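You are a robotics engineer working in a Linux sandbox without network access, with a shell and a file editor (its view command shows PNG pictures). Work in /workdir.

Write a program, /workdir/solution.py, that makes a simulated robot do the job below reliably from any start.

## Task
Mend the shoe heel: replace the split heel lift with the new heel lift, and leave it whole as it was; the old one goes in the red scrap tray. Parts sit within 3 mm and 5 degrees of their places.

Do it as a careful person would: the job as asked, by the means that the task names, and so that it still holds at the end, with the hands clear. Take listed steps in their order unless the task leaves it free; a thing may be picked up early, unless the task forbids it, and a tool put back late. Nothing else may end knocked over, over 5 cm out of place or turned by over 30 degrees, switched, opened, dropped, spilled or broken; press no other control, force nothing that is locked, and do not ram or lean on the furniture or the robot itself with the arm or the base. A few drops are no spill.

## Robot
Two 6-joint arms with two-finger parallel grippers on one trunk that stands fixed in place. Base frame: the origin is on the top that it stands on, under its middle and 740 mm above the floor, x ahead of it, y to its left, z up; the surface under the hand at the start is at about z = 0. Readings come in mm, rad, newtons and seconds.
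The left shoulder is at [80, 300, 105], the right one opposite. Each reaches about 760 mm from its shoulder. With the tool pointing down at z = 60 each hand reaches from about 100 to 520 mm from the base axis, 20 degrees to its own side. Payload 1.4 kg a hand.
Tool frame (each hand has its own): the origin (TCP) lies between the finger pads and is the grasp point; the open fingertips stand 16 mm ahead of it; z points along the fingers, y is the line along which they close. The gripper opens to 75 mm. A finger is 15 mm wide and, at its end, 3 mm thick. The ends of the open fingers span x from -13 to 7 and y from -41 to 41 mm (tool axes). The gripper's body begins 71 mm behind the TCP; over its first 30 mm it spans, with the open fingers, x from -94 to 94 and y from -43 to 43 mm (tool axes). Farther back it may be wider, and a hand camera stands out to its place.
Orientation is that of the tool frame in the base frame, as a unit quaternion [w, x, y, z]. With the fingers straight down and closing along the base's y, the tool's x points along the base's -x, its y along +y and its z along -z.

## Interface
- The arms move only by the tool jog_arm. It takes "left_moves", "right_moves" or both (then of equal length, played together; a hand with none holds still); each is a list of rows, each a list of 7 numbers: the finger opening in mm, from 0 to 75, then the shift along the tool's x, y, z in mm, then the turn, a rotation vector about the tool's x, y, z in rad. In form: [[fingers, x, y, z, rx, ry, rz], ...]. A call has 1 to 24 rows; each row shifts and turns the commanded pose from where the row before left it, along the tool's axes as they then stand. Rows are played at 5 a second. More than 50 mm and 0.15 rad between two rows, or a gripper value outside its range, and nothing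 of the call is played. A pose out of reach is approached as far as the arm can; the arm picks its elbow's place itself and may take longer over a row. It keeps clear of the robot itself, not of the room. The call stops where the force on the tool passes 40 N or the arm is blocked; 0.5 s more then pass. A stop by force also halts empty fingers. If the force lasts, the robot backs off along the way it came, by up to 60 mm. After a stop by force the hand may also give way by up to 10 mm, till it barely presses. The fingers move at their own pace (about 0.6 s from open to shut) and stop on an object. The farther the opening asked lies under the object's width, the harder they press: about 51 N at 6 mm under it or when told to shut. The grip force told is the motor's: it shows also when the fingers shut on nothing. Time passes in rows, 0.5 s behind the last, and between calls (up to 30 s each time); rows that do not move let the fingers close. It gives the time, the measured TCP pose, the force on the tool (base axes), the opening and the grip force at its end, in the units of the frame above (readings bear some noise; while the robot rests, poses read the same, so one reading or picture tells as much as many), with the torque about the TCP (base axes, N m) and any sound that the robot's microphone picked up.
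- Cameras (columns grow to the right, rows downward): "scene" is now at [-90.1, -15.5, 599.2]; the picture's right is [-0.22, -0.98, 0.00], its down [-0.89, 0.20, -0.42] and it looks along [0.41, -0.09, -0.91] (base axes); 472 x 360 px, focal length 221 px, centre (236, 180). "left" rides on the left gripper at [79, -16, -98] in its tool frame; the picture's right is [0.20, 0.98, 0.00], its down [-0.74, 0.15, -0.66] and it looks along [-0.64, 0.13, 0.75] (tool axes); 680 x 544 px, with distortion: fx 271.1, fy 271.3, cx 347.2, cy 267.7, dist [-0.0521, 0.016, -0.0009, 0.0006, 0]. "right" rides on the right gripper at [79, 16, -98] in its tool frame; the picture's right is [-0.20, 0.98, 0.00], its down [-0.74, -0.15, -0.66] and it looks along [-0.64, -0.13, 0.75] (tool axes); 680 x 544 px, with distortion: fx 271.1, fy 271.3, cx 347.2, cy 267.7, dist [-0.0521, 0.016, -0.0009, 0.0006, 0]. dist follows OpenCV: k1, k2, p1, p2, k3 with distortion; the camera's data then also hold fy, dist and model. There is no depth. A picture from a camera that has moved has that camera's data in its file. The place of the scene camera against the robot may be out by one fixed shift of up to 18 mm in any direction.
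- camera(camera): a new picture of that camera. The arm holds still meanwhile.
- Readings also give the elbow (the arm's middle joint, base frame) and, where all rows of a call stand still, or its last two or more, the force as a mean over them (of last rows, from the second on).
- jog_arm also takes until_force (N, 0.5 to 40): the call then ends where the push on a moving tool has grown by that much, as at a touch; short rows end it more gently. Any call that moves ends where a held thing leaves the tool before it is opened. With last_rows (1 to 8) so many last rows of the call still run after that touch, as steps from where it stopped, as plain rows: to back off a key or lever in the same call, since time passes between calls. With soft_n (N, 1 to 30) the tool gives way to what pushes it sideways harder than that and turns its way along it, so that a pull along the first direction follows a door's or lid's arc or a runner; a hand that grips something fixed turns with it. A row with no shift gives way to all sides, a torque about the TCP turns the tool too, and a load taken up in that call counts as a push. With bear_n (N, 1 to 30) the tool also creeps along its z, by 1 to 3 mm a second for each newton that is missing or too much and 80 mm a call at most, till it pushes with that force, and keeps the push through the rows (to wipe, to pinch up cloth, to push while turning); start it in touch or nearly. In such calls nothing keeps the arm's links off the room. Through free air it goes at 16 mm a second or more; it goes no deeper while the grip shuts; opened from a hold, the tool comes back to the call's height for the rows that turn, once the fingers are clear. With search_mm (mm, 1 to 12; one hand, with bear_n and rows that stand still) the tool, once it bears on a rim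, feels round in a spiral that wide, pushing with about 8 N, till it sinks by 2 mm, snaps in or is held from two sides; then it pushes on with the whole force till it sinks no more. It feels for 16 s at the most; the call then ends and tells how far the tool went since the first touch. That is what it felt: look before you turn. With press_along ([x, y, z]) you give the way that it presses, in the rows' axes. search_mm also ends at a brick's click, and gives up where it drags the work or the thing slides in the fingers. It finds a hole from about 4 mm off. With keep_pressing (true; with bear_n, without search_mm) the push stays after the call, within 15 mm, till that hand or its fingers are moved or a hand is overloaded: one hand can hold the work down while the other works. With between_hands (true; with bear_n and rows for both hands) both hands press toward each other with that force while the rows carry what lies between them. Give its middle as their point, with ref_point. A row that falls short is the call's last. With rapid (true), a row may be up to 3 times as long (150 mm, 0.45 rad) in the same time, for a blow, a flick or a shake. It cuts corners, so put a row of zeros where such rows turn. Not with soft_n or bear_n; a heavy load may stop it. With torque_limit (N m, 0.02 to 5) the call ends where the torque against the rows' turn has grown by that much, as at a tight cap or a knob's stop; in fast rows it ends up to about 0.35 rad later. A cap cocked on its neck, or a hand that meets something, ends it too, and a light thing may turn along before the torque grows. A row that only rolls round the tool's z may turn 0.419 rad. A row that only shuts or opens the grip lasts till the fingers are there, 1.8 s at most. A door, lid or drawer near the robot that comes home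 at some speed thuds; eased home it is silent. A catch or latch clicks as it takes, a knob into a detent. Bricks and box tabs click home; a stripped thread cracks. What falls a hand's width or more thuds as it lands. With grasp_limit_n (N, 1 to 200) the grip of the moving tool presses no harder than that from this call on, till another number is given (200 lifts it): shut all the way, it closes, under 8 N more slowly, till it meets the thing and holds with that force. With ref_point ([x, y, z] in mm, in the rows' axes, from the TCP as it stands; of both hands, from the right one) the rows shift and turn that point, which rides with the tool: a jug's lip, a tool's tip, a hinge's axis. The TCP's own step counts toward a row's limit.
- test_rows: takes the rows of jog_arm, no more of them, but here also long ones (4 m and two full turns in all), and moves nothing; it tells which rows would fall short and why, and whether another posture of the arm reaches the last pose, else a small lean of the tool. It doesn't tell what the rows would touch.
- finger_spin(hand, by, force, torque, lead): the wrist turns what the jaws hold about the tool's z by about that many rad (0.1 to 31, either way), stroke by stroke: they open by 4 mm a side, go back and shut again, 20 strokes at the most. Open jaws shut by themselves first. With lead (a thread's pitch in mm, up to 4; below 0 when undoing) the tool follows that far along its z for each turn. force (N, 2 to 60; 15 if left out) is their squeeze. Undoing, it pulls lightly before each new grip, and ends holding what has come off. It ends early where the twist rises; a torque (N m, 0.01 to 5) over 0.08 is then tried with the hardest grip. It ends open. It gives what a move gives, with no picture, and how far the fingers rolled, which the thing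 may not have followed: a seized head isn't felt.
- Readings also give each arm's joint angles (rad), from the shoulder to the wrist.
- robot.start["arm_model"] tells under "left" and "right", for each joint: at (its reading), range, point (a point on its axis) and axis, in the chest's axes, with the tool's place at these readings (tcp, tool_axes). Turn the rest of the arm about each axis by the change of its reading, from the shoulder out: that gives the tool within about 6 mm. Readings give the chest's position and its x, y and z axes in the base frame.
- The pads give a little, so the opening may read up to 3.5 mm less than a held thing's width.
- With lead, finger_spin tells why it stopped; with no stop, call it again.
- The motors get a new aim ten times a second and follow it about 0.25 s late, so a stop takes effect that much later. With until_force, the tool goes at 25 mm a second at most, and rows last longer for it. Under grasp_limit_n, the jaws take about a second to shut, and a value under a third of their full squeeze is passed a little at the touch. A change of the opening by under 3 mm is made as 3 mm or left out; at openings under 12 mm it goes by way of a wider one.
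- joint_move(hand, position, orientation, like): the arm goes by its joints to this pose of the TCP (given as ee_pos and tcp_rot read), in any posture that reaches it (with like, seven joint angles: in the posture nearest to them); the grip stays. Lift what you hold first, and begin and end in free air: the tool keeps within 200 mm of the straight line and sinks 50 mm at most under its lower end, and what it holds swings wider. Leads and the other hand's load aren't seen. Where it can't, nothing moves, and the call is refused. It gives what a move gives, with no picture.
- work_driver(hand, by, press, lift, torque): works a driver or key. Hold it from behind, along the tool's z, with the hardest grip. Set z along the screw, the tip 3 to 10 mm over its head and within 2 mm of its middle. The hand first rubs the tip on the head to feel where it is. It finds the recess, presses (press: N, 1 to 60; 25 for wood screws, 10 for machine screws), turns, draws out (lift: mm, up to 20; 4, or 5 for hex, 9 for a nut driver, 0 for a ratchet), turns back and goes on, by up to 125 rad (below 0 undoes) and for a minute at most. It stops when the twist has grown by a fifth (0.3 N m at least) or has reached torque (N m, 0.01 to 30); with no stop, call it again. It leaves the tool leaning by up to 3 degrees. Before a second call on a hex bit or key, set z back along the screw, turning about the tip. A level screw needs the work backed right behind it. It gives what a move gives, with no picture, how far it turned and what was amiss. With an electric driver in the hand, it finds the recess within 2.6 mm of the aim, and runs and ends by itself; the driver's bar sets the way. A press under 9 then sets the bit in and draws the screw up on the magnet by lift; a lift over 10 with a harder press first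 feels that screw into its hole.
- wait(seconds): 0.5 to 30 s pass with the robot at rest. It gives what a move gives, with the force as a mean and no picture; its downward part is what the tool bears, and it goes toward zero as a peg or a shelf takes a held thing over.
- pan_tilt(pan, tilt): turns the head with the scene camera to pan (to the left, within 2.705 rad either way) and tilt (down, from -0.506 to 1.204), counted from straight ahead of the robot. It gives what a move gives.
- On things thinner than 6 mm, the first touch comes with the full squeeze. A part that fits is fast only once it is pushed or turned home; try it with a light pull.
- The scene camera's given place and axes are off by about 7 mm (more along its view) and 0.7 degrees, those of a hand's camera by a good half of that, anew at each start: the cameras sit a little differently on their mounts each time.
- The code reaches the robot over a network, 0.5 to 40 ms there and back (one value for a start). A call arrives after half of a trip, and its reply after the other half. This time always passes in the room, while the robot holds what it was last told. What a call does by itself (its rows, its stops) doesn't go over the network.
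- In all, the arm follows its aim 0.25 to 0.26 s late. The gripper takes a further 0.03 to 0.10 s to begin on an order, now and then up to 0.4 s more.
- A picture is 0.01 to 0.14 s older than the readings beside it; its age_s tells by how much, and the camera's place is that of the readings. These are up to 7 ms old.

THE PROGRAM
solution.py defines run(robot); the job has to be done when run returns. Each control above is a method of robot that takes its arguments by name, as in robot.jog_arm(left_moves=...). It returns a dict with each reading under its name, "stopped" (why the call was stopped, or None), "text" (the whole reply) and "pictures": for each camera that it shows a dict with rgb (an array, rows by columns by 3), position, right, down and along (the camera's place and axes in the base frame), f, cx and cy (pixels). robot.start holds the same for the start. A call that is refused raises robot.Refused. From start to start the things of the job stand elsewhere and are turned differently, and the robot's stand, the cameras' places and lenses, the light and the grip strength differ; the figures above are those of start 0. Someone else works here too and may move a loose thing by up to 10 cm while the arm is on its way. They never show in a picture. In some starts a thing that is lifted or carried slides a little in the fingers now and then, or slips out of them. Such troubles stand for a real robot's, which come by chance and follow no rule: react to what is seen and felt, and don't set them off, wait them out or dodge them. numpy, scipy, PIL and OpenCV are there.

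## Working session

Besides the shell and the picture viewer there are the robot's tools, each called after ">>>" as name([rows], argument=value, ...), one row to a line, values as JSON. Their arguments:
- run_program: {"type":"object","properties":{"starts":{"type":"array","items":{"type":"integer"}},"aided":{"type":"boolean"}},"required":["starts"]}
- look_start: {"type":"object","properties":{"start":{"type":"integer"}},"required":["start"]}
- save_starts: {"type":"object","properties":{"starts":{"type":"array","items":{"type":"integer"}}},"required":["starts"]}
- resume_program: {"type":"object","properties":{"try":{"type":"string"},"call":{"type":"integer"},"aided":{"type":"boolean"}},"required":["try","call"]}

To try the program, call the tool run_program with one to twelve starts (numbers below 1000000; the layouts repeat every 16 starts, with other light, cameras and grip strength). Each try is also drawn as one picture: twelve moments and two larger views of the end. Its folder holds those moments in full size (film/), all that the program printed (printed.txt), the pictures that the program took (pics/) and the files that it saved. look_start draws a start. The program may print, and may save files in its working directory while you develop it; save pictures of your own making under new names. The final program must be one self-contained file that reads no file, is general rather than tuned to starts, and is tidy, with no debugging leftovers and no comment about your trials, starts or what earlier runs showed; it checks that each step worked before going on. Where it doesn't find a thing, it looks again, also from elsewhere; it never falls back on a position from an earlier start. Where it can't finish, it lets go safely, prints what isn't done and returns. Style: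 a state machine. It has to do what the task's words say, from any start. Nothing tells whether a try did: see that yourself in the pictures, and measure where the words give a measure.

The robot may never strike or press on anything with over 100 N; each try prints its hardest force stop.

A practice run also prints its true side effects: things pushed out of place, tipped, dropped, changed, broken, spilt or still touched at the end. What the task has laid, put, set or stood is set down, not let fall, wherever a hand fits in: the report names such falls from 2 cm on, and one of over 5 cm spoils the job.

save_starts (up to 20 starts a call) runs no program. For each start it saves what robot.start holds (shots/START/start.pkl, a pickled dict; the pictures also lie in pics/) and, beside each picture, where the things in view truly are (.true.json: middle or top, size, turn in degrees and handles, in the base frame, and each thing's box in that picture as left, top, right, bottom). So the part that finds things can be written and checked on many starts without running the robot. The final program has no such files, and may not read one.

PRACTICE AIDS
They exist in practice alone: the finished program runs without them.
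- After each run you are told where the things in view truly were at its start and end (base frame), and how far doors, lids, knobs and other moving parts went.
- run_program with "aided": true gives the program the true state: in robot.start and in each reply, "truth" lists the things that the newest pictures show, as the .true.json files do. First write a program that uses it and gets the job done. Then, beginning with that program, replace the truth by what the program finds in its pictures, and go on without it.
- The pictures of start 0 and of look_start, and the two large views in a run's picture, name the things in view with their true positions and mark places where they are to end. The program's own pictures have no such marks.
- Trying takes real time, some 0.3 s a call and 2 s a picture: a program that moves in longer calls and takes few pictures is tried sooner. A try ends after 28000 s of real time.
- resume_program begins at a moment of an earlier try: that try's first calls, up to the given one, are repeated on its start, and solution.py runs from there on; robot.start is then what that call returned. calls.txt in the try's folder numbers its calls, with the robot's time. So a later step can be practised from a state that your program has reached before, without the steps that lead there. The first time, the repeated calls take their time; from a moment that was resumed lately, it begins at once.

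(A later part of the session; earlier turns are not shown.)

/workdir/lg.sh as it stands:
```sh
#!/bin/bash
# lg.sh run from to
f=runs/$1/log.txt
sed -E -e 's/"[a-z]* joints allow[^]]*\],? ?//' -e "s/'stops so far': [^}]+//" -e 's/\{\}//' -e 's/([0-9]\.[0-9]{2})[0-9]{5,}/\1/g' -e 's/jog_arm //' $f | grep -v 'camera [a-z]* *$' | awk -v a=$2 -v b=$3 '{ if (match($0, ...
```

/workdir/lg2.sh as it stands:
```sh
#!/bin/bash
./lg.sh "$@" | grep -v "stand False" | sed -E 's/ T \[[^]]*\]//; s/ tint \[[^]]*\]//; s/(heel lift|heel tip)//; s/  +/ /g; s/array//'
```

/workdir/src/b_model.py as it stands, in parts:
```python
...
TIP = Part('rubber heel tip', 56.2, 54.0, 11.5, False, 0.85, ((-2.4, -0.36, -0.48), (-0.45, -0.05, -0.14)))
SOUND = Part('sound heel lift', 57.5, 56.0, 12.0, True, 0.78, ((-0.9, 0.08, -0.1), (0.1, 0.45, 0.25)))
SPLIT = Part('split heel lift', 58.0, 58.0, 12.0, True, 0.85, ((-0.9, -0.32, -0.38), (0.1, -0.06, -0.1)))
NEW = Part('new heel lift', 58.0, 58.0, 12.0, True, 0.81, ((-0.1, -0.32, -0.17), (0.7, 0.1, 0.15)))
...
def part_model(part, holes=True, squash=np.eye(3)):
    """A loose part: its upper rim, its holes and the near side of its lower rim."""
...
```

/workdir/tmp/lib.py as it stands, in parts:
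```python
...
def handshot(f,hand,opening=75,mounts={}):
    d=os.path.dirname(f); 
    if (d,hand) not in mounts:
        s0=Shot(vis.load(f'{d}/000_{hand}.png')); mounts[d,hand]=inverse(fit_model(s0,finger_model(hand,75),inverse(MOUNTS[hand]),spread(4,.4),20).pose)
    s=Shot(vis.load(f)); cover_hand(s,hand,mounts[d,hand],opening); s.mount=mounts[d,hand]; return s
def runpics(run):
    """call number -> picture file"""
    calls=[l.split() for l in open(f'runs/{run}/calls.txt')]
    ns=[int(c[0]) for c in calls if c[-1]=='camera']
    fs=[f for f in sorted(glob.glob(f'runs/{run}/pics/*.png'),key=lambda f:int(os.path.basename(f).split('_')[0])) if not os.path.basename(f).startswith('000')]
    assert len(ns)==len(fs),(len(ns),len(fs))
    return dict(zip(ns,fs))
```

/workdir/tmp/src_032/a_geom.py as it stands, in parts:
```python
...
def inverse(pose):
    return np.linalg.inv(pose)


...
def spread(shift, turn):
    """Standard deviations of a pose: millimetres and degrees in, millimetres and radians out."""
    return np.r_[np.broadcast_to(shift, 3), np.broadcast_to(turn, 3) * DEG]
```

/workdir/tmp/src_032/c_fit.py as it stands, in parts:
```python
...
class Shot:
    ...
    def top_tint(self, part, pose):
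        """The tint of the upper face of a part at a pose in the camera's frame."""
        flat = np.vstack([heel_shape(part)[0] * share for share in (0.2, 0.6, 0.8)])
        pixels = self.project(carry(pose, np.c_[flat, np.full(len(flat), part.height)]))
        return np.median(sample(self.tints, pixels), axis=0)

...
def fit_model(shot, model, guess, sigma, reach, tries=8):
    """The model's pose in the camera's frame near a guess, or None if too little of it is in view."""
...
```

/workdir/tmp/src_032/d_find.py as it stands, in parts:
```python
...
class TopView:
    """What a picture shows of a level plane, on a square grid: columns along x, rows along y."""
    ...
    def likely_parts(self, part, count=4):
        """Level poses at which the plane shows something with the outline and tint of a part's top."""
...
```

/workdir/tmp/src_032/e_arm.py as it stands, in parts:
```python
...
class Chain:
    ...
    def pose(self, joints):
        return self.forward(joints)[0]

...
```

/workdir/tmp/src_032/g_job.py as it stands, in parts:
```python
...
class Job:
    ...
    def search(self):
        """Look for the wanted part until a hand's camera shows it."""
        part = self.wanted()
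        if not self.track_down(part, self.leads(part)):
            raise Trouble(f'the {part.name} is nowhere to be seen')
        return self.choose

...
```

>>> run_program(starts=[97,100,105,99,102,103,104,106], aided=true)

```text
start 97: the program ran to its end; ended at 486 s after 326 calls; force stops 0; side effects: none; picture: runs/033_start97/film.png
truly, at the start (base frame, mm): new heel lift middle [216.0, 308.0, 6.0], turned 168.0 degrees; sound heel lift middle [250.0, 171.0, 120.0], turned -90.0 degrees; rubber heel tip middle [250.0, 170.0, 132.0], turned -90.0 degrees; split heel lift middle [250.0, 171.0, 108.0], turned -90.0 degrees; red scrap tray top [320.0, -200.0, 4.0], turned -90.0 degrees; red scrap tray middle [320.0, -200.0, 15.0], turned -90.0 degrees; mended loafer middle [578.0, -287.0, 44.0], turned -82.0 degrees; lift board middle [310.0, 400.0, 8.0], turned -90.0 degrees; narrow heel lift middle [312.0, 450.0, 22.0], turned 0.0 degrees; leaflet middle [520.0, 474.0, 133.0], turned -99.0 degrees; mended loafer middle [682.0, -273.0, 44.0], turned -82.0 degrees
truly, at the end (base frame, mm): new heel lift middle [249.0, 171.0, 108.0], turned -90.0 degrees; sound heel lift middle [250.0, 170.0, 120.0], turned -90.0 degrees; rubber heel tip middle [250.0, 170.0, 132.0], turned -90.0 degrees; split heel lift middle [339.0, -200.0, 10.0], turned -161.0 degrees; red scrap tray top [320.0, -200.0, 4.0], turned -90.0 degrees; narrow heel lift middle [311.0, 454.0, 22.0], turned 1.0 degrees; lift board middle [311.0, 405.0, 8.0], turned -89.0 degrees
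park: the sound heel lift slipped out of the fingers
park: the new heel lift slipped out of the fingers
put_on: the new heel lift slipped out of the fingers
put_on: the new heel lift slipped out of the fingers
park: the sound heel lift slipped out of the fingers
The heel is mended and the split lift lies in the tray.
survey:rubber#0 take_off:rubber#10 park:rubber#23 take_off:sound#33 park:sound#45 [DROP [307. 288.  85.] -> [([337.0, 218.0, 11.0], 126, 171)]]! recover:sound#49 search:sound#52 take_off:split#54 scrap:split#73 pick_up:new#87 park:new#101! recover:new#102 search:new#105 pick_up:new#107 park:new#118 pick_up:new#128 put_on:new#139 [DROP [257. 468.  80.] -> [([210.0, 488.0, 6.0], 119, 0)]]! recover:new#143 search:new#146 pick_up:new#148 put_on:new#159 [DROP [227. 486.  75.] -> [([211.0, 491.0, 6.0], 118, 0)]]! recover:new#163 search:new#166 pick_up:new#168 put_on:new#179 pick_up:sound#198 draw_out:sound#200 pick_up:sound#210 park:sound#221 [DROP [194. 545. 152.] -> [([229.0, 524.0, 6.0], -119, 180)]]! recover:sound#225 search:sound#228 pick_up:sound#230 park:sound#241 pick_up:sound#252 put_on:sound#263 pick_up:rubber#280 put_on:rubber#294 press_home:#308 finish:#322

start 100: the program ran to its end; ended at 381 s after 271 calls; force stops 1, the hardest at 46 N; side effects: none; picture: runs/033_start100/film.png
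truly, at the start (base frame, mm): new heel lift middle [184.0, 164.0, 6.0], turned -144.0 degrees; sound heel lift middle [250.0, 71.0, 120.0], turned -90.0 degrees; rubber heel tip middle [250.0, 70.0, 132.0], turned -90.0 degrees; split heel lift middle [250.0, 71.0, 108.0], turned -90.0 degrees; red scrap tray top [320.0, -300.0, 4.0], turned -90.0 degrees; red scrap tray middle [320.0, -300.0, 15.0], turned -90.0 degrees; narrow heel lift middle [312.0, 350.0, 22.0], turned 0.0 degrees; lift board middle [310.0, 300.0, 8.0], turned -90.0 degrees; leaflet middle [585.0, 238.0, 133.0], turned -94.0 degrees; mended loafer middle [578.0, -387.0, 44.0], turned -82.0 degrees; mended loafer middle [682.0, -373.0, 44.0], turned -82.0 degrees
truly, at the end (base frame, mm): new heel lift middle [250.0, 71.0, 108.0], turned -90.0 degrees; sound heel lift middle [250.0, 70.0, 120.0], turned -90.0 degrees; rubber heel tip middle [250.0, 70.0, 132.0], turned -90.0 degrees; split heel lift middle [321.0, -301.0, 10.0], turned 180.0 degrees; red scrap tray top [320.0, -300.0, 4.0], turned -90.0 degrees; narrow heel lift middle [311.0, 350.0, 22.0], turned 0.0 degrees; lift board middle [310.0, 300.0, 8.0], turned -90.0 degrees
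take_off: the rubber heel tip slipped out of the fingers
put_on: caught again
put_on: the left hand stopped: stopped in row 6 (left hand): the force on the tool passed its limit at 46 N (the readings are from after the stop); the commanded pose is now the measured one
put_on: the new heel lift slipped out of the fingers
put_on: the rubber heel tip slipped out of the fingers
The heel is mended and the split lift lies in the tray.
survey:rubber#0 take_off:rubber#10 [DROP [240.  67. 184.] -> [([250.0, 70.0, 133.0], -88, 0)]]! recover:rubber#27 search:rubber#30 take_off:rubber#32 park:rubber#43 take_off:sound#53 park:sound#65 take_off:split#76 scrap:split#100 pick_up:new#112 put_on:new#125 [DROP [239.  71. 115.] -> [([250.0, 71.0, 108.0], -90, 0)]]! recover:new#142 put_on:new#144! recover:new#145 put_on:new#147 [DROP [243.  68. 176.] -> [([250.0, 71.0, 108.0], -90, 0)]]! recover:new#151 search:new#154 pick_up:sound#158 put_on:sound#171 pick_up:rubber#194 put_on:rubber#208 [DROP [341. 381.  75.] -> [([343.0, 421.0, 10.0], 15, 9)]]! recover:rubber#212 search:rubber#215 pick_up:rubber#217 put_on:rubber#232 press_home:#252 finish:#267

start 105: the program ran to its end; ended at 1530 s after 803 calls; force stops 0; side effects: heel split was dropped, not set down; picture: runs/033_start105/film.png
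truly, at the start (base frame, mm): new heel lift middle [215.0, 220.0, 6.0], turned -91.0 degrees; sound heel lift middle [250.0, 21.0, 120.0], turned -90.0 degrees; rubber heel tip middle [250.0, 20.0, 132.0], turned -90.0 degrees; split heel lift middle [250.0, 21.0, 108.0], turned -90.0 degrees; red scrap tray top [320.0, -350.0, 4.0], turned -90.0 degrees; narrow heel lift middle [312.0, 300.0, 22.0], turned 0.0 degrees; lift board middle [310.0, 250.0, 8.0], turned -90.0 degrees; red scrap tray middle [320.0, -350.0, 15.0], turned -90.0 degrees; leaflet middle [635.0, 338.0, 133.0], turned -87.0 degrees; mended loafer middle [578.0, -437.0, 44.0], turned -82.0 degrees; mended loafer middle [682.0, -423.0, 44.0], turned -82.0 degrees
truly, at the end (base frame, mm): new heel lift middle [215.0, 220.0, 6.0], turned -91.0 degrees; rubber heel tip middle [356.0, 160.0, 13.0], turned -48.0 degrees; split heel lift middle [389.0, -225.0, 6.0], turned -160.0 degrees; red scrap tray top [320.0, -350.0, 4.0], turned -90.0 degrees; red scrap tray middle [320.0, -350.0, 15.0], turned -90.0 degrees
park: the rubber heel tip slipped out of the fingers
park: the sound heel lift slipped out of the fingers
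scrap: the split heel lift slipped out of the fingers
search: the left hand stopped: out of reach
search: the left hand stopped: out of reach
search: the right hand was held back on its way
search: the left hand stopped: out of reach
search: the split heel lift is nowhere to be seen
search: the left hand stopped: out of reach
search: the split heel lift is nowhere to be seen
search: the left hand stopped: out of reach
Not done: lay the split lift in the tray; put the new heel lift on; put the sound heel lift on; put the rubber heel tip on; press the tip home; check the mended heel.
survey:rubber#0 take_off:rubber#10 park:rubber#27 [DROP [371. 211.  73.] -> [([356.0, 160.0, 13.0], -48, 12)]]! recover:rubber#31 search:rubber#34 take_off:sound#36 park:sound#47 [DROP [178. 561. 140.] -> [([134.0, 570.0, 6.0], 62, 180)]]! recover:sound#54 search:sound#57 take_off:split#59 scrap:split#79 [DROP [ 345. -259.   79.] -> [([389.0, -225.0, 6.0], -160, 0)]]! recover:split#83 search:split#86! recover:split#126 search:split#129! recover:split#170 search:split#173! recover:split#202 search:split#205! recover:split#241 search:split#244 pick_up:split#248 search:split#250 pick_up:split#267 search:split#269 pick_up:split#287 search:split#289 pick_up:split#306 search:split#308 pick_up:split#326 search:split#329 pick_up:split#345 search:split#348 pick_up:split#366 search:split#368 pick_up:split#385 search:split#387 pick_up:split#404 search:split#406 pick_up:split#424 search:split#426 pick_up:split#443 search:split#445 pick_up:split#462 search:split#464 pick_up:split#481 search:split#484! recover:split#584 search:split#587 pick_up:split#605 search:split#607! recover:split#645 search:split#648! recover:split#755 search:split#758! recover:split#795 recover:split#798

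start 99: the program ran to its end; ended at 1125 s after 574 calls; force stops 0; side effects: heel split was dropped, not set down; picture: runs/033_start99/film.png
truly, at the start (base frame, mm): new heel lift middle [187.0, 155.0, 6.0], turned -6.0 degrees; sound heel lift middle [250.0, 71.0, 120.0], turned -90.0 degrees; rubber heel tip middle [250.0, 70.0, 132.0], turned -90.0 degrees; split heel lift middle [250.0, 71.0, 108.0], turned -90.0 degrees; red scrap tray top [320.0, -300.0, 4.0], turned -90.0 degrees; red scrap tray middle [320.0, -300.0, 15.0], turned -90.0 degrees; narrow heel lift middle [312.0, 350.0, 22.0], turned 0.0 degrees; lift board middle [310.0, 300.0, 8.0], turned -90.0 degrees; leaflet middle [588.0, 236.0, 133.0], turned -81.0 degrees; mended loafer middle [578.0, -387.0, 44.0], turned -82.0 degrees; mended loafer middle [682.0, -373.0, 44.0], turned -82.0 degrees
truly, at the end (base frame, mm): new heel lift middle [187.0, 155.0, 6.0], turned -6.0 degrees; sound heel lift middle [282.0, 175.0, 11.0], turned -74.0 degrees; rubber heel tip middle [306.0, 447.0, 6.0], turned 22.0 degrees; red scrap tray top [320.0, -300.0, 4.0], turned -90.0 degrees; narrow heel lift middle [312.0, 350.0, 22.0], turned 0.0 degrees
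park: the rubber heel tip slipped out of the fingers
park: the sound heel lift slipped out of the fingers
scrap: the split heel lift slipped out of the fingers
search: the split heel lift is nowhere to be seen
search: the split heel lift is nowhere to be seen
search: the split heel lift is nowhere to be seen
search: the split heel lift is nowhere to be seen
search: the split heel lift is nowhere to be seen
Not done: lay the split lift in the tray; put the new heel lift on; put the sound heel lift on; put the rubber heel tip on; press the tip home; check the mended heel.
survey:rubber#0 take_off:rubber#10 park:rubber#22 [DROP [272. 487.  72.] -> [([306.0, 447.0, 6.0], 22, 0)]]! recover:rubber#27 search:rubber#30 take_off:sound#32 park:sound#43 [DROP [327. 184.  81.] -> [([282.0, 175.0, 11.0], -74, 10)]]! recover:sound#47 search:sound#50 take_off:split#52 scrap:split#72 [DROP [ 349. -147.  181.] -> [([329.0, -98.0, 29.0], -47, 90)]]! recover:split#76 search:split#79! recover:split#171 search:split#174! recover:split#266 search:split#269! recover:split#363 search:split#366! recover:split#472 search:split#475! recover:split#567 recover:split#570

start 102: the program ran to its end; ended at 481 s after 319 calls; force stops 0; side effects: heel split was dropped, not set down; picture: runs/033_start102/film.png
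truly, at the start (base frame, mm): new heel lift middle [371.0, 175.0, 10.0], turned 174.0 degrees; sound heel lift middle [200.0, 21.0, 120.0], turned -90.0 degrees; rubber heel tip middle [200.0, 20.0, 132.0], turned -90.0 degrees; split heel lift middle [200.0, 21.0, 108.0], turned -90.0 degrees; red scrap tray top [270.0, -350.0, 4.0], turned -90.0 degrees; red scrap tray middle [270.0, -350.0, 15.0], turned -90.0 degrees; narrow heel lift middle [252.0, 200.0, 22.0], turned 36.0 degrees; leaflet middle [569.0, 178.0, 133.0], turned -82.0 degrees; lift board middle [281.0, 159.0, 8.0], turned -54.0 degrees; mended loafer middle [528.0, -437.0, 44.0], turned -82.0 degrees; mended loafer middle [632.0, -423.0, 44.0], turned -82.0 degrees
truly, at the end (base frame, mm): new heel lift middle [200.0, 21.0, 108.0], turned -90.0 degrees; sound heel lift middle [201.0, 20.0, 120.0], turned -90.0 degrees; rubber heel tip middle [200.0, 20.0, 132.0], turned -89.0 degrees; split heel lift middle [242.0, -377.0, 10.0], turned 17.0 degrees; red scrap tray top [269.0, -350.0, 4.0], turned -90.0 degrees; red scrap tray middle [269.0, -350.0, 15.0], turned -90.0 degrees
park: the sound heel lift slipped out of the fingers
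scrap: the split heel lift slipped out of the fingers
park: the new heel lift slipped out of the fingers
put_on: the sound heel lift slipped out of the fingers
The heel is mended and the split lift lies in the tray.
survey:rubber#0 take_off:rubber#10 park:rubber#25 take_off:sound#35 park:sound#47 [DROP [221. 564.  86.] -> [([155.0, 563.0, 17.0], 45, 0)]]! recover:sound#54 search:sound#57 take_off:split#59 scrap:split#76 [DROP [ 271. -345.  141.] -> [([242.0, -377.0, 10.0], 17, 180)]]! recover:split#83 search:split#86 pick_up:split#97 pick_up:new#99 park:new#111 [DROP [373. 356.  79.] -> [([383.0, 305.0, 6.0], -170, 0)]]! recover:new#115 search:new#118 pick_up:new#120 park:new#133 pick_up:new#145 put_on:new#160 pick_up:sound#180 put_on:sound#194 [DROP [217.  19. 195.] -> [([356.0, -32.0, 6.0], 144, 0)]]! recover:sound#199 search:sound#202 pick_up:sound#217 park:sound#231 pick_up:sound#242 put_on:sound#255 pick_up:rubber#275 put_on:rubber#287 press_home:#301 finish:#315

start 103: the program ran to its end; ended at 516 s after 308 calls; force stops 0; side effects: none; picture: runs/033_start103/film.png
truly, at the start (base frame, mm): new heel lift middle [261.0, 258.0, 6.0], turned -68.0 degrees; sound heel lift middle [200.0, 71.0, 120.0], turned -90.0 degrees; rubber heel tip middle [200.0, 70.0, 132.0], turned -90.0 degrees; split heel lift middle [200.0, 71.0, 108.0], turned -90.0 degrees; red scrap tray top [270.0, -300.0, 4.0], turned -90.0 degrees; leaflet middle [541.0, 242.0, 133.0], turned -87.0 degrees; red scrap tray middle [270.0, -300.0, 15.0], turned -90.0 degrees; mended loafer middle [528.0, -387.0, 44.0], turned -82.0 degrees; narrow heel lift middle [239.0, 384.0, 22.0], turned -33.0 degrees; lift board middle [211.0, 343.0, 8.0], turned -123.0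 degrees; mended loafer middle [632.0, -373.0, 44.0], turned -82.0 degrees
truly, at the end (base frame, mm): new heel lift middle [200.0, 70.0, 108.0], turned -90.0 degrees; sound heel lift middle [201.0, 71.0, 120.0], turned -90.0 degrees; rubber heel tip middle [200.0, 70.0, 132.0], turned -90.0 degrees; split heel lift middle [266.0, -303.0, 10.0], turned 176.0 degrees; red scrap tray top [270.0, -300.0, 4.0], turned -90.0 degrees; narrow heel lift middle [244.0, 390.0, 22.0], turned -30.0 degrees; lift board middle [218.0, 349.0, 8.0], turned -120.0 degrees; red scrap tray middle [270.0, -300.0, 15.0], turned -90.0 degrees
park: the rubber heel tip slipped out of the fingers
park: the sound heel lift slipped out of the fingers
pick_up: the left hand stopped: out of reach
pick_up: the left hand stopped: out of reach
pick_up: the sound heel lift is not where it was
put_on: the rubber heel tip slipped out of the fingers
The heel is mended and the split lift lies in the tray.
survey:rubber#0 take_off:rubber#10 park:rubber#23 [DROP [329. 355.  73.] -> [([320.0, 306.0, 6.0], -16, 0)]]! recover:rubber#27 search:rubber#30 take_off:sound#32 park:sound#43 [DROP [240.  95. 178.] -> [([128.0, 215.0, 6.0], -72, 180)]]! recover:sound#47 search:sound#50 take_off:split#56 scrap:split#75 pick_up:new#88 park:new#100 pick_up:new#111 put_on:new#122 pick_up:sound#138! recover:sound#141 pick_up:sound#144! recover:sound#147 pick_up:sound#150 draw_out:sound#152 pick_up:sound#164 draw_out:sound#168 pick_up:sound#181! recover:sound#191 pick_up:sound#194 park:sound#207 pick_up:sound#218 put_on:sound#229 pick_up:rubber#245 put_on:rubber#256 [DROP [288. 137. 138.] -> [([282.0, 156.0, 6.0], -59, 0)]]! recover:rubber#260 search:rubber#263 pick_up:rubber#265 put_on:rubber#276 press_home:#289 finish:#304

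start 104: the program ran to its end; ended at 691 s after 423 calls; force stops 0; side effects: none; picture: runs/033_start104/film.png
truly, at the start (base frame, mm): new heel lift middle [171.0, 220.0, 12.0], turned 117.0 degrees; sound heel lift middle [250.0, 171.0, 120.0], turned -90.0 degrees; rubber heel tip middle [250.0, 170.0, 132.0], turned -90.0 degrees; split heel lift middle [250.0, 171.0, 108.0], turned -90.0 degrees; red scrap tray top [320.0, -200.0, 4.0], turned -90.0 degrees; leaflet middle [551.0, 323.0, 133.0], turned -109.0 degrees; red scrap tray middle [320.0, -200.0, 15.0], turned -90.0 degrees; lift board middle [310.0, 400.0, 8.0], turned -90.0 degrees; mended loafer middle [578.0, -287.0, 44.0], turned -82.0 degrees; narrow heel lift middle [312.0, 450.0, 22.0], turned 0.0 degrees; mended loafer middle [682.0, -273.0, 44.0], turned -82.0 degrees
truly, at the end (base frame, mm): new heel lift middle [250.0, 171.0, 108.0], turned -89.0 degrees; sound heel lift middle [250.0, 171.0, 120.0], turned -90.0 degrees; rubber heel tip middle [196.0, 568.0, 6.0], turned 70.0 degrees; split heel lift middle [326.0, -203.0, 10.0], turned -163.0 degrees; red scrap tray top [320.0, -200.0, 4.0], turned -90.0 degrees; narrow heel lift middle [313.0, 450.0, 22.0], turned 0.0 degrees; lift board middle [312.0, 400.0, 8.0], turned -90.0 degrees
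park: the rubber heel tip slipped out of the fingers
park: the sound heel lift slipped out of the fingers
put_on: the sound heel lift slipped out of the fingers
park: the left hand met something
park: the rubber heel tip slipped out of the fingers
put_on: the rubber heel tip missed the pins
put_on: the rubber heel tip missed the pins
put_on: the rubber heel tip missed the pins
put_on: the rubber heel tip missed the pins
put_on: the rubber heel tip missed the pins
Not done: put the rubber heel tip on; press the tip home; check the mended heel.
survey:rubber#0 take_off:rubber#10 park:rubber#25 [DROP [278. 217. 171.] -> [([323.0, 228.0, 11.0], -38, 169)]]! recover:rubber#29 search:rubber#32 take_off:sound#44 park:sound#57 [DROP [207. 535. 114.] -> [([226.0, 515.0, 6.0], 52, 0)]]! recover:sound#62 search:sound#65 take_off:split#67 scrap:split#89 pick_up:new#105 draw_out:new#109 pick_up:new#124 draw_out:new#129 pick_up:new#138 park:new#149 pick_up:new#160 put_on:new#171 pick_up:sound#189 put_on:sound#215 [DROP [294. 293.  71.] -> [([323.0, 327.0, 22.0], -20, 0)]]! recover:sound#219 search:sound#222 pick_up:sound#224 park:sound#243 pick_up:sound#254 put_on:sound#267 pick_up:rubber#287 park:rubber#306! recover:rubber#313 park:rubber#315 [DROP [180. 553. 117.] -> [([185.0, 560.0, 6.0], 23, 180)]]! recover:rubber#320 search:rubber#323 pick_up:rubber#325 put_on:rubber#338! recover:rubber#351 put_on:rubber#353! recover:rubber#365 put_on:rubber#367! recover:rubber#379 put_on:rubber#381! recover:rubber#391 put_on:rubber#393! recover:rubber#407 park:rubber#409 recover:rubber#419

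start 106: the program ran to its end; ended at 1361 s after 774 calls; force stops 0; side effects: heel split was dropped, not set down; picture: runs/033_start106/film.png
truly, at the start (base frame, mm): new heel lift middle [403.0, 280.0, 6.0], turned -179.0 degrees; sound heel lift middle [250.0, 71.0, 120.0], turned -90.0 degrees; rubber heel tip middle [250.0, 70.0, 132.0], turned -90.0 degrees; split heel lift middle [250.0, 71.0, 108.0], turned -90.0 degrees; red scrap tray top [320.0, -300.0, 4.0], turned -90.0 degrees; red scrap tray middle [320.0, -300.0, 15.0], turned -90.0 degrees; narrow heel lift middle [312.0, 350.0, 22.0], turned 0.0 degrees; lift board middle [310.0, 300.0, 8.0], turned -90.0 degrees; leaflet middle [568.0, 348.0, 133.0], turned -96.0 degrees; mended loafer middle [578.0, -387.0, 44.0], turned -82.0 degrees; mended loafer middle [682.0, -373.0, 44.0], turned -82.0 degrees
truly, at the end (base frame, mm): new heel lift middle [405.0, 279.0, 6.0], turned 177.0 degrees; sound heel lift middle [352.0, 314.0, 22.0], turned -8.0 degrees; split heel lift middle [405.0, -153.0, 6.0], turned -108.0 degrees; red scrap tray top [320.0, -300.0, 4.0], turned -90.0 degrees; narrow heel lift middle [309.0, 352.0, 22.0], turned -3.0 degrees
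take_off: the sound heel lift slipped out of the fingers
park: the sound heel lift slipped out of the fingers
search: the sound heel lift is nowhere to be seen
search: the sound heel lift is nowhere to be seen
search: the sound heel lift is nowhere to be seen
scrap: the split heel lift slipped out of the fingers
Not done: lay the split lift in the tray; put the new heel lift on; put the sound heel lift on; put the rubber heel tip on; press the tip home; check the mended heel.
survey:rubber#0 take_off:rubber#10 park:rubber#24 take_off:sound#34 [DROP [248.  65. 190.] -> [([250.0, 71.0, 120.0], -89, 0)]]! recover:sound#50 search:sound#53 take_off:sound#55 park:sound#66 [DROP [334. 352.  71.] -> [([352.0, 314.0, 22.0], -8, 36)]]! recover:sound#70 search:sound#73! recover:sound#161 search:sound#164! recover:sound#250 search:sound#253! recover:sound#337 search:sound#340 take_off:split#394 scrap:split#416 [DROP [349. -85. 186.] -> [([405.0, -153.0, 6.0], -108, 0)]]! recover:split#420 search:split#423 pick_up:split#425 search:split#427 pick_up:split#439 search:split#441 pick_up:split#453 search:split#455 pick_up:split#467 search:split#469 pick_up:split#481 search:split#483 pick_up:split#495 search:split#497 pick_up:split#523 search:split#525 pick_up:split#537 search:split#539 pick_up:split#551 search:split#553 pick_up:split#565 search:split#567 pick_up:split#579 search:split#581 pick_up:split#593 search:split#595 pick_up:split#608 search:split#610 pick_up:split#637 search:split#639 pick_up:split#651 search:split#653 pick_up:split#665 search:split#667 pick_up:split#679 search:split#681 pick_up:split#693 search:split#695 pick_up:split#707 search:split#709 pick_up:split#736 search:split#738 pick_up:split#750 search:split#752 pick_up:split#764 recover:split#766 recover:split#769
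```

```bash
cd /workdir && ./lg2.sh 033_start106 420 452 | cut -c1-170; echo; ./lg2.sh 033_start105 83 130 | cut -c1-220 | grep -v "^ #.*F \[" | head -40;  grep -B3 "out of reach" runs/033_start105/log.txt | cut -c1-330 | head -20
```

```text
== recover split t=700.2 #420
 #421 701.0 joint_move right 0 [341.1, -84.4, 184.0] F [1.1, 1.3, 0.6] g 0.0 42.8 
 #422 702.5 right 3 [341.1, -84.4, 183.9] F [0.9, 0.96, 0.72] g 75.1 0.1 
 #423 703.9 right 4 [341.2, -84.1, 191.7] F [-2.89, -1.8, -2.35] g 75.1 0.0 
== search split t=703.9 #423
 #424 708.1 right 18 [355.9, -102.5, 84.3] F [-0.12, 0.09, 1.56] g 75.1 0.0 
 inspect split [356.6 -76.4 0. ] right
 sighted 0.95/87 [(0.95, [411.0, -161.0, -2.0], 2)]
 tracked split True [ 411.2 -161.4 -2.4]
== pick_up split t=708.1 #425
 #426 711.1 right 11 [406.9, -178.3, 85.5] F [-0.05, 0.37, -1.36] g 75.1 0.1 
 inspect split [ 411.2 -161.4 -2.4] right
 sighted 0.98/91 0.57/71 []
 tracked split False 
== search split t=711.1 #427
 #428 712.5 right 3 [407.4, -178.8, 86.0] F [-1.59, -0.69, -1.55] g 75.1 0.1 
 inspect split [ 411.2 -161.4 -0. ] right
 sighted 0.98/91 0.64/66 []
 #430 717.9 right 23 [-10.1, -565.3, 186.4] F [-0.64, -2.18, 1.85] g 75.1 0.0 
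 sighted 0.79/77 0.76/52 0.74/75 0.72/76 [(0.79, [233.0, 72.0, 1.0], 1), (0.76, [-112.0, 21.0, -0.0], 0), (0.74, [69.0, 223.0, -3.0], 1), (0.72, [65.0, -240.0, -2.0], 2)]
 sighted 0.71/75 0.76/75 0.64/77 0.90/52 [(0.9, [-112.0, -40.0, -1.0], 0), (0.76, [67.0, -245.0, -1.0], 2), (0.71, [72.0, 216.0, 0.0], 3), (0.64, [235.0, 66.0, 0.0], 1)]
 #435 727.0 right 24 [476.8, -221.3, 88.3] F [-4.2, 0.1, -1.0] g 75.1 0.0 
 #436 728.1 right 3 [476.3, -182.7, 82.2] F [-2.78, -0.89, -0.87] g 75.1 0.1 
 inspect split [ 501.2 -161.4 0. ] right
 sighted 0.56/85 0.95/40 []
 #438 732.0 right 15 [339.5, -200.2, 76.1] F [2.65, 0.42, 0.53] g 75.1 0.0 
 inspect split [ 321.2 -161.4 -0. ] right
 sighted 0.53/82 0.93/82 0.76/66 0.69/86 [(0.93, [412.0, -161.0, -4.0], 1)]
 tracked split True [ 412.4 -160.5 -4.2]
== pick_up split t=732.0 #439
 #440 735.8 right 14 [410.0, -179.6, 84.8] F [-3.49, -1.23, -1.09] g 75.1 0.1 
 inspect split [ 412.4 -160.5 -4.2] right
 sighted 0.98/90 0.67/70 []
 tracked split False 
== search split t=735.8 #441
 #442 737.2 right 3 [409.8, -178.3, 89.0] F [-3.7, -1.34, -1.05] g 75.1 0.0 
 inspect split [ 412.4 -160.5 -0. ] right
 sighted 0.98/91 0.70/69 []
 #444 742.6 right 23 [-8.2, -567.7, 182.3] F [-0.73, -2.45, 1.5] g 75.1 0.1 
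 sighted 0.71/76 0.80/70 0.75/75 0.76/69 [(0.8, [95.0, 321.0, 2.0], 1), (0.75, [67.0, 223.0, -1.0], 2), (0.71, [63.0, -235.0, -1.0], 2)]
 sighted 0.71/76 0.73/76 0.72/76 0.71/75 [(0.73, [66.0, -244.0, -0.0], 2), (0.72, [241.0, 70.0, 1.0], 1), (0.71, [67.0, -245.0, -2.0], 2), (0.71, [70.0, 218.0, 0.0], 3)]
 #449 752.2 right 24 [477.2, -217.1, 86.2] F [-2.6, 0.1, -1.0] g 75.1 0.0 
 #450 753.3 right 3 [474.8, -180.0, 81.0] F [-4.06, -1.03, -0.71] g 75.1 0.1 
 inspect split [ 502.4 -160.5 0. ] right
 sighted 0.63/85 0.95/45 []
 #452 757.0 right 14 [337.9, -200.5, 76.6] F [2.6, 0.78, 0.2] g 75.1 0.1 
 inspect split [ 322.4 -160.5 -0. ] right
 sighted 0.93/82 0.72/67 0.43/82 [(0.93, [413.0, -160.0, -4.0], 1)]
 tracked split True [ 413. -160.3 -3.7]

== recover split t=120.8 #83
== search split t=124.9 #86
 inspect split [ 357.4 -255.4 0. ] right
 sighted 0.97/80 0.37/85 0.28/80 []
 sighted 0.97/72 0.71/74 0.83/64 0.78/75 [(0.97, [364.0, 142.0, -0.0], 3), (0.83, [-126.0, 131.0, -1.0], 1), (0.78, [56.0, 215.0, -1.0], 2), (0.71, [53.0, -240.0, -1.0], 2)]
 sighted 0.97/72 0.74/76 0.88/69 0.73/76 [(0.97, [366.0, 145.0, -1.0], 3), (0.88, [-125.0, 43.0, 1.0], 1), (0.74, [56.0, 218.0, -0.0], 2), (0.73, [52.0, -243.0, -2.0], 2)]
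 inspect split [366.3 145.2 -0.6] left
 sighted 0.82/89 0.53/89 0.24/81 []
 inspect split [ 447.4 -255.4 0. ] right
 sighted 0.54/69 []
 inspect split [ 267.4 -255.4 0. ] right
 sighted 0.72/82 0.61/84 0.67/92 0.90/82 []
 inspect split [ 357.4 -165.4 0. ] right
 sighted 0.97/84 0.34/83 0.65/87 0.39/82 []
 inspect split [ 357.4 -345.4 0. ] right
 sighted 0.97/89 0.43/73 []
 inspect split [355.5 7.1 -0.8] right
 sighted 0.80/89 0.48/62 []
 inspect split [335.3 97. -0.8] right
 sighted 0.77/90 0.63/56 0.19/66 []
 inspect split [ 355.8 -112.9 -0.8] right
 sighted 0.52/90 0.59/92 0.24/86 0.23/76 []
 stand True 0.94/83 [228.8 24.2 102.3] -88.9 off [0. 0.3 0.9 5.1 0.4 0.2] 
 inspect split [175.5 6.6 -0.8] right
 sighted 0.62/87 0.60/81 0.58/81 0.61/86 []
 stand True 0.95/74 [263.4 21.9 101.9] -89.9 off [ 0. -0.1 -0.4 -2. 2.5 -0.2] 
 inspect split [265.2 116.9 -0.8] left
 sighted 0.78/76 0.67/72 0.60/89 0.46/92 []
 inspect split [-124.7 43.3 0.7] None
 inspect split [-126.4 130.6 -1.3] None
 !! Trouble('the left hand stopped: out of reach') 
== recover split t=210.2 #126
== search split t=213.9 #129
    inspect split heel lift [-126.4  130.6   -1.3] None
   #125 209.1 jog_arm left 24 [108.6, 189.3, 98.1] F [0.0, -1.2, -0.1] T [-0.08, 0.0, -0.04] g 75.0 0.0 
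   #126 210.2 jog_arm left 5 [77.4, 192.7, 92.9] F [0.6, -2.0, 0.5] T [-0.03, 0.03, -0.04] g 75.0 0.1 
   !! Trouble('the left hand stopped: out of reach') 
--
      sighted 0.78/80 0.83/91 0.78/89 0.77/93 [(0.77, [-125.0, 326.0, -3.0], 4)]
   #169 305.9 jog_arm left 24 [166.2, 369.0, 112.5] F [1.4, 0.6, 0.7] T [0.09, -0.02, 0.02] g 75.0 0.2 
   #170 311.3 jog_arm left 24 [65.7, 200.8, 99.4] F [0.8, -0.5, 1.2] T [0.03, -0.03, 0.03] g 75.0 0.1 
   !! Trouble('the left hand stopped: out of reach') 
--
    inspect split heel lift [ 76.6 308.4   1.1] None
   #240 456.2 jog_arm left 24 [105.2, 190.6, 98.0] F [0.8, -0.6, 0.9] T [-0.03, 0.02, 0.01] g 75.0 0.0 
   #241 457.1 jog_arm left 5 [78.6, 194.8, 92.8] F [1.0, -1.7, 0.4] T [-0.01, 0.04, -0.02] g 75.0 0.1 
   !! Trouble('the left hand stopped: out of reach') 
--
    inspect split heel lift [ 76.1 307.9   0.9] None
   #644 1206.7 jog_arm left 24 [106.7, 186.9, 99.0] F [0.8, -1.6, 0.9] T [-0.02, 0.0, -0.06] g 75.0 0.1 
   #645 1207.8 jog_arm left 5 [78.4, 194.5, 91.7] F [1.2, -2.0, 1.0] T [-0.02, 0.07, -0.02] g 75.0 0.1 
   !! Trouble('the left hand stopped: out of reach') 
--
```

```bash
cd /workdir && cat > tmp/t.py <<'EOF'
exec(open('tmp/lib.py').read())
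ims=[]
for run,n,place in (('033_start106',425,(411,-161,0)),('033_start106',427,(411,-161,0)),('033_start105',88,(389,-225,0))):
    P=runpics(run); n=min(k for k in P if k>=n); s=handshot(P[n],'right'); s.shade=1.0
    view=TopView(s,np.array(place)+Z*12,170,2.0)
    for g in view.likely_parts(SPLIT)[:2]:
        f=fit_model(s,part_model(SPLIT),inverse(s.pose)@g,spread(8,10),8)
        if f and f.score>.9: print(run,n,round(f.score,2),round(f.marks,2),s.top_tint(SPLIT,f.pose),SPLIT.tint)
    ims.append(cv2.imread(P[n]))
cv2.imwrite('tmp/v.png',np.hstack(ims[1:]))
EOF
python3 - < tmp/t.py
```

```text
033_start106 425 0.95 0.99 [-0.29 -0.19 -0.25] ((-0.9, -0.32, -0.38), (0.1, -0.06, -0.1))
033_start106 427 0.98 0.99 [ 0.16 -0.2  -0.27] ((-0.9, -0.32, -0.38), (0.1, -0.06, -0.1))
033_start105 88 0.97 0.99 [ 0.12 -0.21 -0.27] ((-0.9, -0.32, -0.38), (0.1, -0.06, -0.1))
```

View /workdir/tmp/v.png

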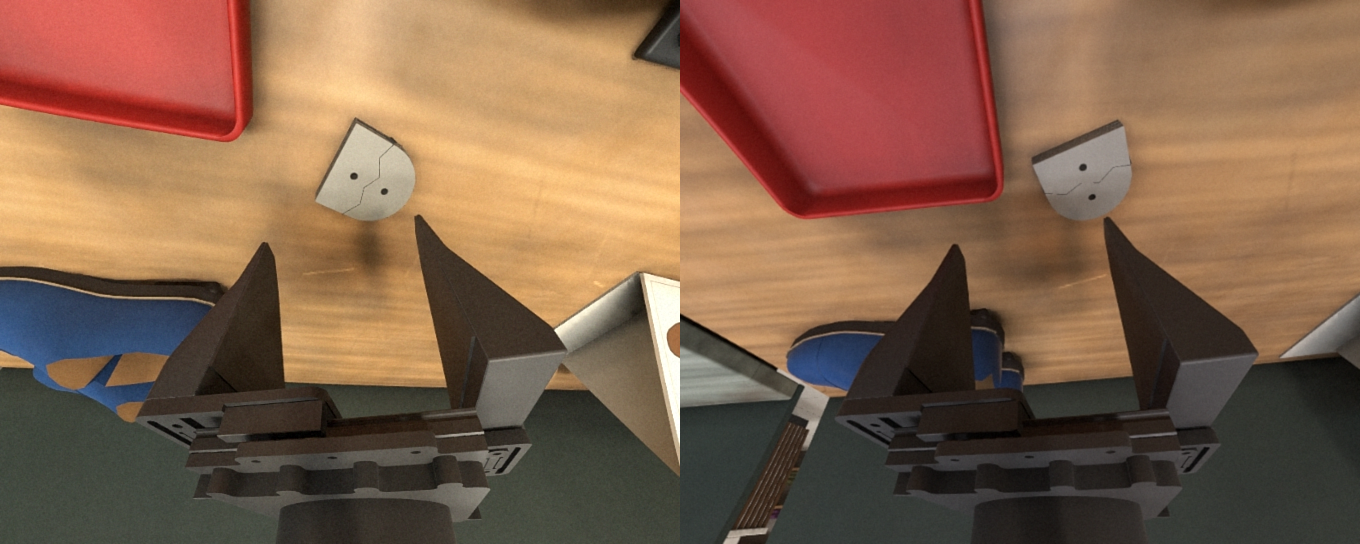

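```bash
cd /workdir && cat > tmp/t.py <<'EOF'
exec(open('tmp/lib.py').read())
import re,collections
d=collections.defaultdict(list)
for f in glob.glob('runs/02[78]*/log.txt')+glob.glob('runs/03*/log.txt'):
    for l in open(f):
        m=re.match(r'\s+part (\w+) .*\[([-\d.]+), ([-\d.]+), ([-\d.]+)\]\)$',l)
        if m: d[m[1]].append([float(x) for x in m.groups()[1:]])
for p in (TIP,SOUND,SPLIT,NEW):
    v=np.array(d[p.name.split()[0]]); print(p.name,len(v),'min',v.min(0),'max',v.max(0),'99%',np.percentile(v,98,axis=0),p.tint)
# all sightings without the tint filter, from inspect pictures
for run in sorted(os.listdir('runs')):
    if not run.startswith('032'): continue
    P=runpics(run); L=open(f'runs/{run}/log.txt').read().split('\n'); n=0
    for l in L:
        m=re.search(r'#(\d+) camera left',l)
        if m: n=int(m[1])
        if 'inspect new' in l and l.endswith('left'):
            s=handshot(P[n],'left'); s.shade=1.0; place=np.array([float(x) for x in re.findall(r'-?[\d.]+',l[l.index('['):])])
            v=TopView(s,place+Z*26,250,2.0); nar=SPLIT._replace(tint=((-1,-.5,-.6),(1.2,-.06,-.1)))
            for g in v.likely_parts(nar,3):
                f=fit_model(s,part_model(SPLIT),inverse(s.pose)@g,spread(8,10),8)
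                if f and f.marks>.68 and f.score>.6: print(run,n,round(f.score,2),f.count,(s.pose@f.pose)[:3,3].round(),s.top_tint(SPLIT,f.pose))
            break
EOF
python3 - < tmp/t.py
```

```text
rubber heel tip 275 min [-1.81 -0.25 -0.34] max [-0.76 -0.15 -0.19] 99% [-0.8  -0.15 -0.2 ] ((-2.4, -0.36, -0.48), (-0.45, -0.05, -0.14))
sound heel lift 327 min [-1.32  0.13 -0.04] max [-0.15  0.29  0.24] 99% [-0.23  0.26  0.16] ((-0.9, 0.08, -0.1), (0.1, 0.45, 0.25))
split heel lift 66 min [-0.28 -0.26 -0.35] max [ 0.07 -0.17 -0.23] 99% [ 0.   -0.17 -0.23] ((-0.9, -0.32, -0.38), (0.1, -0.06, -0.1))
new heel lift 421 min [-0.8  -0.13 -0.1 ] max [0.55 0.04 0.12] 99% [0.44 0.02 0.08] ((-0.1, -0.32, -0.17), (0.7, 0.1, 0.15))
032_start112 93 0.71 47 [315. 354.  11.] [ 0.5  -0.22 -0.29]
032_start113 94 0.99 79 [213. 310.   6.] [ 0.41 -0.14 -0.08]
032_start115 96 0.89 63 [300. 335.  17.] [ 0.61 -0.24 -0.28]
032_start118 88 0.85 90 [570. 347.  11.] [-1.22 -0.18 -0.3 ]
032_start125 100 0.97 81 [327.  20.   4.] [ 0.38 -0.11 -0.08]
```

```bash
cd /workdir && ./lg2.sh 033_start103 138 196 | cut -c1-170 | grep -v "stand True"; grep -B4 "held back" runs/033_start105/log.txt | cut -c1-250 | head; grep -A12 "DROP" runs/033_start100/log.txt | cut -c1-200 | sed -n 14,30p
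```

```text
== pick_up sound t=210.6 #138
 #139 214.9 left 17 [145.5, 222.1, 92.9] F [-0.11, -0.36, 0.48] g 75.0 0.0 
 inspect sound [139.2 212.6 -1.3] left
 sighted 0.91/73 0.55/46 0.46/54 [(0.91, [142.0, 221.0, -0.0], 3)]
 tracked sound True [142. 221.5 -0.1]
 grips left [(13.5, 16, 90, -20), (6.2, 6, 90, -10)]
 grips right []
 #141 220.3 left 22 [132.8, 220.2, 108.2] F [0.8, -2.0, 0.0] g 75.0 0.1 
 !! Trouble('the left hand stopped: out of reach') 
== recover sound t=220.3 #141
 #142 221.0 joint_move left 0 [132.6, 220.3, 108.1] F [0.4, 0.5, -0.1] g 75.0 0.1 
 #143 222.2 left 3 [132.6, 220.4, 108.2] F [0.09, 0.07, -0.28] g 75.0 0.1 
 #144 223.9 left 6 [131.1, 218.8, 152.6] F [-0.02, 1.52, -1.14] g 75.0 0.1 
== pick_up sound t=223.9 #144
 #145 228.5 left 19 [148.9, 233.6, 94.7] F [-0.22, -0.92, 1.01] g 75.0 0.1 
 inspect sound [142. 221.5 -0.1] left
 sighted 0.91/72 0.52/74 0.43/69 0.76/69 [(0.91, [141.0, 221.0, 0.0], 2)]
 tracked sound True [141.3 221.1 0.5]
 grips left [(8.5, 15, 90, -20), (0.9, 5, 90, -10)]
 grips right []
 #147 234.1 left 23 [132.8, 219.4, 107.8] F [-0.3, -1.1, 0.9] g 75.0 0.0 
 !! Trouble('the left hand stopped: out of reach') 
== recover sound t=234.1 #147
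 #148 234.8 joint_move left 0 [132.6, 219.4, 107.8] F [0.4, 0.8, -0.6] g 75.0 0.0 
 #149 235.9 left 3 [132.6, 219.4, 107.8] F [-0.04, 0.41, -0.33] g 75.0 0.1 
 #150 237.7 left 6 [132.3, 218.0, 152.3] F [0.03, 1.12, -1.36] g 75.0 0.1 
== pick_up sound t=237.7 #150
 #151 242.4 left 20 [147.8, 232.7, 95.9] F [-0.16, -1.06, 0.81] g 75.0 0.0 
 inspect sound [141.3 221.1 0.5] left
 sighted 0.91/74 0.50/75 0.81/67 [(0.91, [142.0, 221.0, 1.0], 3)]
 tracked sound True [141.9 220.9 0.7]
 grips left [(3.5, 16, 90, -20), (-3.5, 6, 90, -10)]
 grips right []
== draw_out sound t=242.4 #152
 #153 252.7 left 20 [-4.7, 561.0, 182.6] F [0.56, -1.98, -1.57] g 75.0 0.0 
 #154 254.2 right 3 [-10.3, -563.0, 184.9] F [-0.19, 0.12, 0.09] g 0.0 45.3 
 #155 259.7 right 24 [484.9, -324.6, 181.5] F [-4.8, 0.3, -3.2] g 0.0 45.3 
 #156 265.1 right 24 [146.9, 206.7, 51.4] F [0.43, 3.74, -0.04] g 0.0 45.5 
 part sound 0.97/81 (([145.6, 213.4, 4.5]), -69, 0, [-0.72, 0.20, 0.05])
 #158 266.0 joint_move right 0 [145.7, 206.9, 51.1] F [-0.5, -2.7, -1.9] g 0.0 46.0 
 #159 267.7 right 6 [152.8, 206.9, 31.4] F [0.27, 5.61, 1.06] g 0.0 46.2 
 approach err [-2.6 1.6 -4.2]
 #160 269.2 right 5 [152.7, 208.1, 30.1] F [-0.31, 3.65, 6.25] g 0.0 46.0 
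 push (12,) 11.0 lag [ -2. 7. 27. -39. -3. -0.]
 #161 272.2 right 12 [207.7, 208.4, 16.9] F [-4.3, -4.9, 4.6] g 0.0 45.7 
 #162 272.9 joint_move right 0 [206.9, 209.9, 19.6] F [-0.2, -3.9, -1.1] g 0.0 45.7 
 #163 275.7 right 11 [208.3, 213.5, 140.8] F [-0.46, -1.29, 0.36] g 0.0 46.1 
 #164 277.3 right 3 [206.8, 208.3, 123.2] F [-0.34, -0.35, 0.38] g 75.0 0.0 
== pick_up sound t=277.3 #164
 #165 282.9 right 24 [437.8, -474.9, 188.9] F [3.7, -1.0, 2.1] g 75.0 0.0 
 #166 287.6 right 21 [-9.9, -568.5, 186.8] F [-0.58, -2.57, 1.6] g 75.0 0.0 
 #167 292.4 left 21 [203.2, 226.8, 97.6] F [1.91, -0.2, 0.98] g 75.0 0.0 
 inspect sound [215.6 213.4 4.5] left
 sighted 0.96/50 0.50/85 0.35/90 [(0.96, [143.0, 217.0, -4.0], 4)]
 tracked sound True [142.6 217. -3.6]
 grips left [(3.5, 19, 90, -20), (-0.9, 9, 90, -10)]
 grips right []
== draw_out sound t=292.4 #168
 #169 302.8 left 21 [-3.9, 560.0, 181.2] F [0.34, -2.44, -2.26] g 75.0 0.0 
 #170 304.5 right 3 [-10.0, -567.1, 186.1] F [-0.22, -1.58, 0.78] g 0.0 45.8 
 #171 305.4 joint_move right 0 [-10.6, -566.8, 186.1] F [-0.1, -0.8, 0.6] g 0.0 45.8 
 #172 310.8 right 24 [488.4, -322.5, 182.9] F [-4.2, 1.0, -3.1] g 0.0 46.4 
 #173 316.1 right 24 [147.8, 200.6, 54.7] F [0.19, 2.15, -0.23] g 0.0 46.2 
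 part sound 0.93/80 (([148.8, 218.5, 3.4]), -68, 1, [-0.75, 0.21, 0.07])
 #175 317.0 joint_move right 0 [147.6, 200.5, 54.5] F [-0.1, -0.1, -1.5] g 0.0 45.9 
 #176 318.7 right 6 [157.0, 210.4, 29.3] F [-0.18, 2.51, 1.29] g 0.0 46.1 
 approach err [-1.1 1.8 -5.1]
 #177 320.2 right 5 [157.9, 215.8, 28.3] F [-0.15, 1.82, 5.18] g 0.0 45.9 
 push (12,) 11.5 lag [ -4. 15. 38. -31. -5. -1.]
 #178 323.2 right 12 [219.0, 219.1, 26.8] F [-2.9, -5.5, 4.4] g 0.0 45.6 
 #179 323.9 joint_move right 0 [218.6, 219.6, 27.9] F [-0.3, -1.7, 1.4] g 0.0 46.1 
 #180 326.9 right 12 [220.4, 222.7, 143.2] F [-1.06, -3.2, -0.83] g 0.0 45.9 
 #181 328.6 right 3 [219.9, 220.3, 138.3] F [-0.46, -2.64, -0.75] g 74.8 0.0 
== pick_up sound t=328.6 #181
 #182 334.0 right 24 [429.6, -478.2, 187.2] F [3.1, -1.5, 0.8] g 74.8 0.1 
 #183 338.7 right 21 [-10.4, -561.8, 186.0] F [-0.58, -2.48, 1.4] g 74.8 0.1 
 #184 343.3 left 20 [206.3, 233.2, 97.1] F [1.92, 0.18, 0.98] g 75.0 0.1 
 inspect sound [218.8 218.5 3.4] left
 sighted 0.95/81 0.61/88 [(0.95, [202.0, 220.0, -2.0], 1)]
 tracked sound True [201.9 220.2 -2. ]
 grips left [(17.0, 22, -90, 15), (16.5, 26, -90, 20), (16.5, 19, -90, 10), (16.0, 17, -90, 5)]
 grips right [(11.0, 37, 90, 25), (10.5, 33, 90, 30)]
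 #186 348.6 left 19 [189.4, 225.5, 62.1] F [0.14, -0.09, 1.11] g 75.0 0.0 
 part sound 0.90/84 (([201.1, 223.6, -1.5]), -44, 1, [-0.94, 0.20, 0.03])
 #188 350.2 left 5 [187.0, 227.7, 32.8] F [-0.44, -0.38, 0.98] g 75.0 0.0 
 part sound 0.89/84 (([201.6, 224. , -1.4]), -44, 1, [-1.15, 0.25, 0.18])
 #190 351.9 left 5 [185.8, 228.9, 16.7] F [-1.32, 0.34, 6.81] g 74.8 0.1 
 approach err [-2.7 1.2 1.1]
 part sound 0.89/79 None
 sighted 0.89/79 0.26/83 0.43/71 0.32/78 []
 !! Trouble('the sound is not where it was') 
== recover sound t=351.9 #191
 #192 353.1 joint_move left 0 [185.2, 228.9, 16.3] F [-0.1, 1.2, 2.8] g 74.8 0.0 
 #193 354.2 left 3 [185.2, 228.9, 16.4] F [-0.55, 0.76, 1.61] g 74.9 0.0 
 #194 355.9 left 6 [186.2, 228.7, 62.2] F [-0.1, 0.62, -1.61] g 75.0 0.0 
== pick_up sound t=355.9 #194
 #195 360.4 left 19 [214.2, 224.2, 92.0] F [-2.05, 0.63, -0.99] g 75.0 0.0 
 inspect sound [201.6 224. -1.4] left
 sighted 0.94/73 0.41/83 [(0.94, [202.0, 219.0, 0.0], 1)]
 tracked sound True [201.7 219. 0.1]
 grips left [(12.0, 24, -90, 15), (11.5, 28, -90, 20), (11.5, 21, -90, 10), (11.0, 19, -90, 5)]
 grips right [(11.0, 36, 90, 25), (10.5, 32, 90, 30)]
    inspect split heel lift [333.8  91.8  -0.1] right
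      sighted 0.75/91 0.68/68 0.24/77 []
   #201 370.1 joint_move right 0 [365.1, 86.7, 85.3] F [0.6, 0.7, 0.0] T [0.02, 0.0, 0.04] g 75.0 0.1 
   #202 373.1 jog_arm right 12 [425.7, -94.7, 81.4] F [-4.89, -2.58, -2.3] T [0.2, -0.19, 0.05] g 75.0 0.0 
   !! Trouble('the right hand was held back on its way') 
--
   DROP new heel lift [239.2  70.7 115.3] [([250.0, 71.0, 108.0], -90, 0)]
   !! Trouble('caught again') 
== recover new heel lift t=214.4 #142
   #143 215.2 joint_move left 0 [246.8, 57.1, 119.9] F [-0.4, 0.1, 0.6] T [0.09, -0.1, 0.05] g 59.7 50.3 
   #144 217.2 jog_arm left 7 [246.9, 57.7, 121.4] F [-6.05, 2.14, -28.98] T [-0.09, -1.42, 0.12] g 60.1 49.9 
== put_on new heel lift t=217.2 #144
   #145 218.9 jog_arm left 7 [247.2, 55.8, 119.7] F [-3.2, 2.2, -6.8] T [-0.36, -0.72, 0.07] g 60.1 50.5 {'stopped': 'stopped in row 6 (left hand): the force on the tool passed its limit at 46 N (the 
   !! Trouble('the left hand stopped: stopped in row 6 (left hand): the force on the tool passed its limit at 46 N (the readings are from after the stop); the commanded pose is now the measured one') 
== recover new heel lift t=218.9 #145
   #146 219.6 joint_move left 0 [247.0, 55.1, 119.5] F [0.3, 0.1, -1.0] T [-0.2, -0.1, -0.07] g 60.1 50.3 
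   #147 221.6 jog_arm left 7 [248.0, 55.9, 122.0] F [-5.23, 7.06, -28.55] T [-0.17, -0.35, -0.07] g 59.4 48.9 
== put_on new heel lift t=221.6 #147
   #148 223.3 jog_arm left 5 [249.2, 53.9, 178.5] F [0.81, 0.15, -1.12] T [-0.06, -0.02, -0.03] g 66.7 0.0 
--
   DROP new heel lift [242.5  67.7 176. ] [([250.0, 71.0, 108.0], -90, 0)]
   !! Trouble('the new heel lift slipped out of the fingers') 
```

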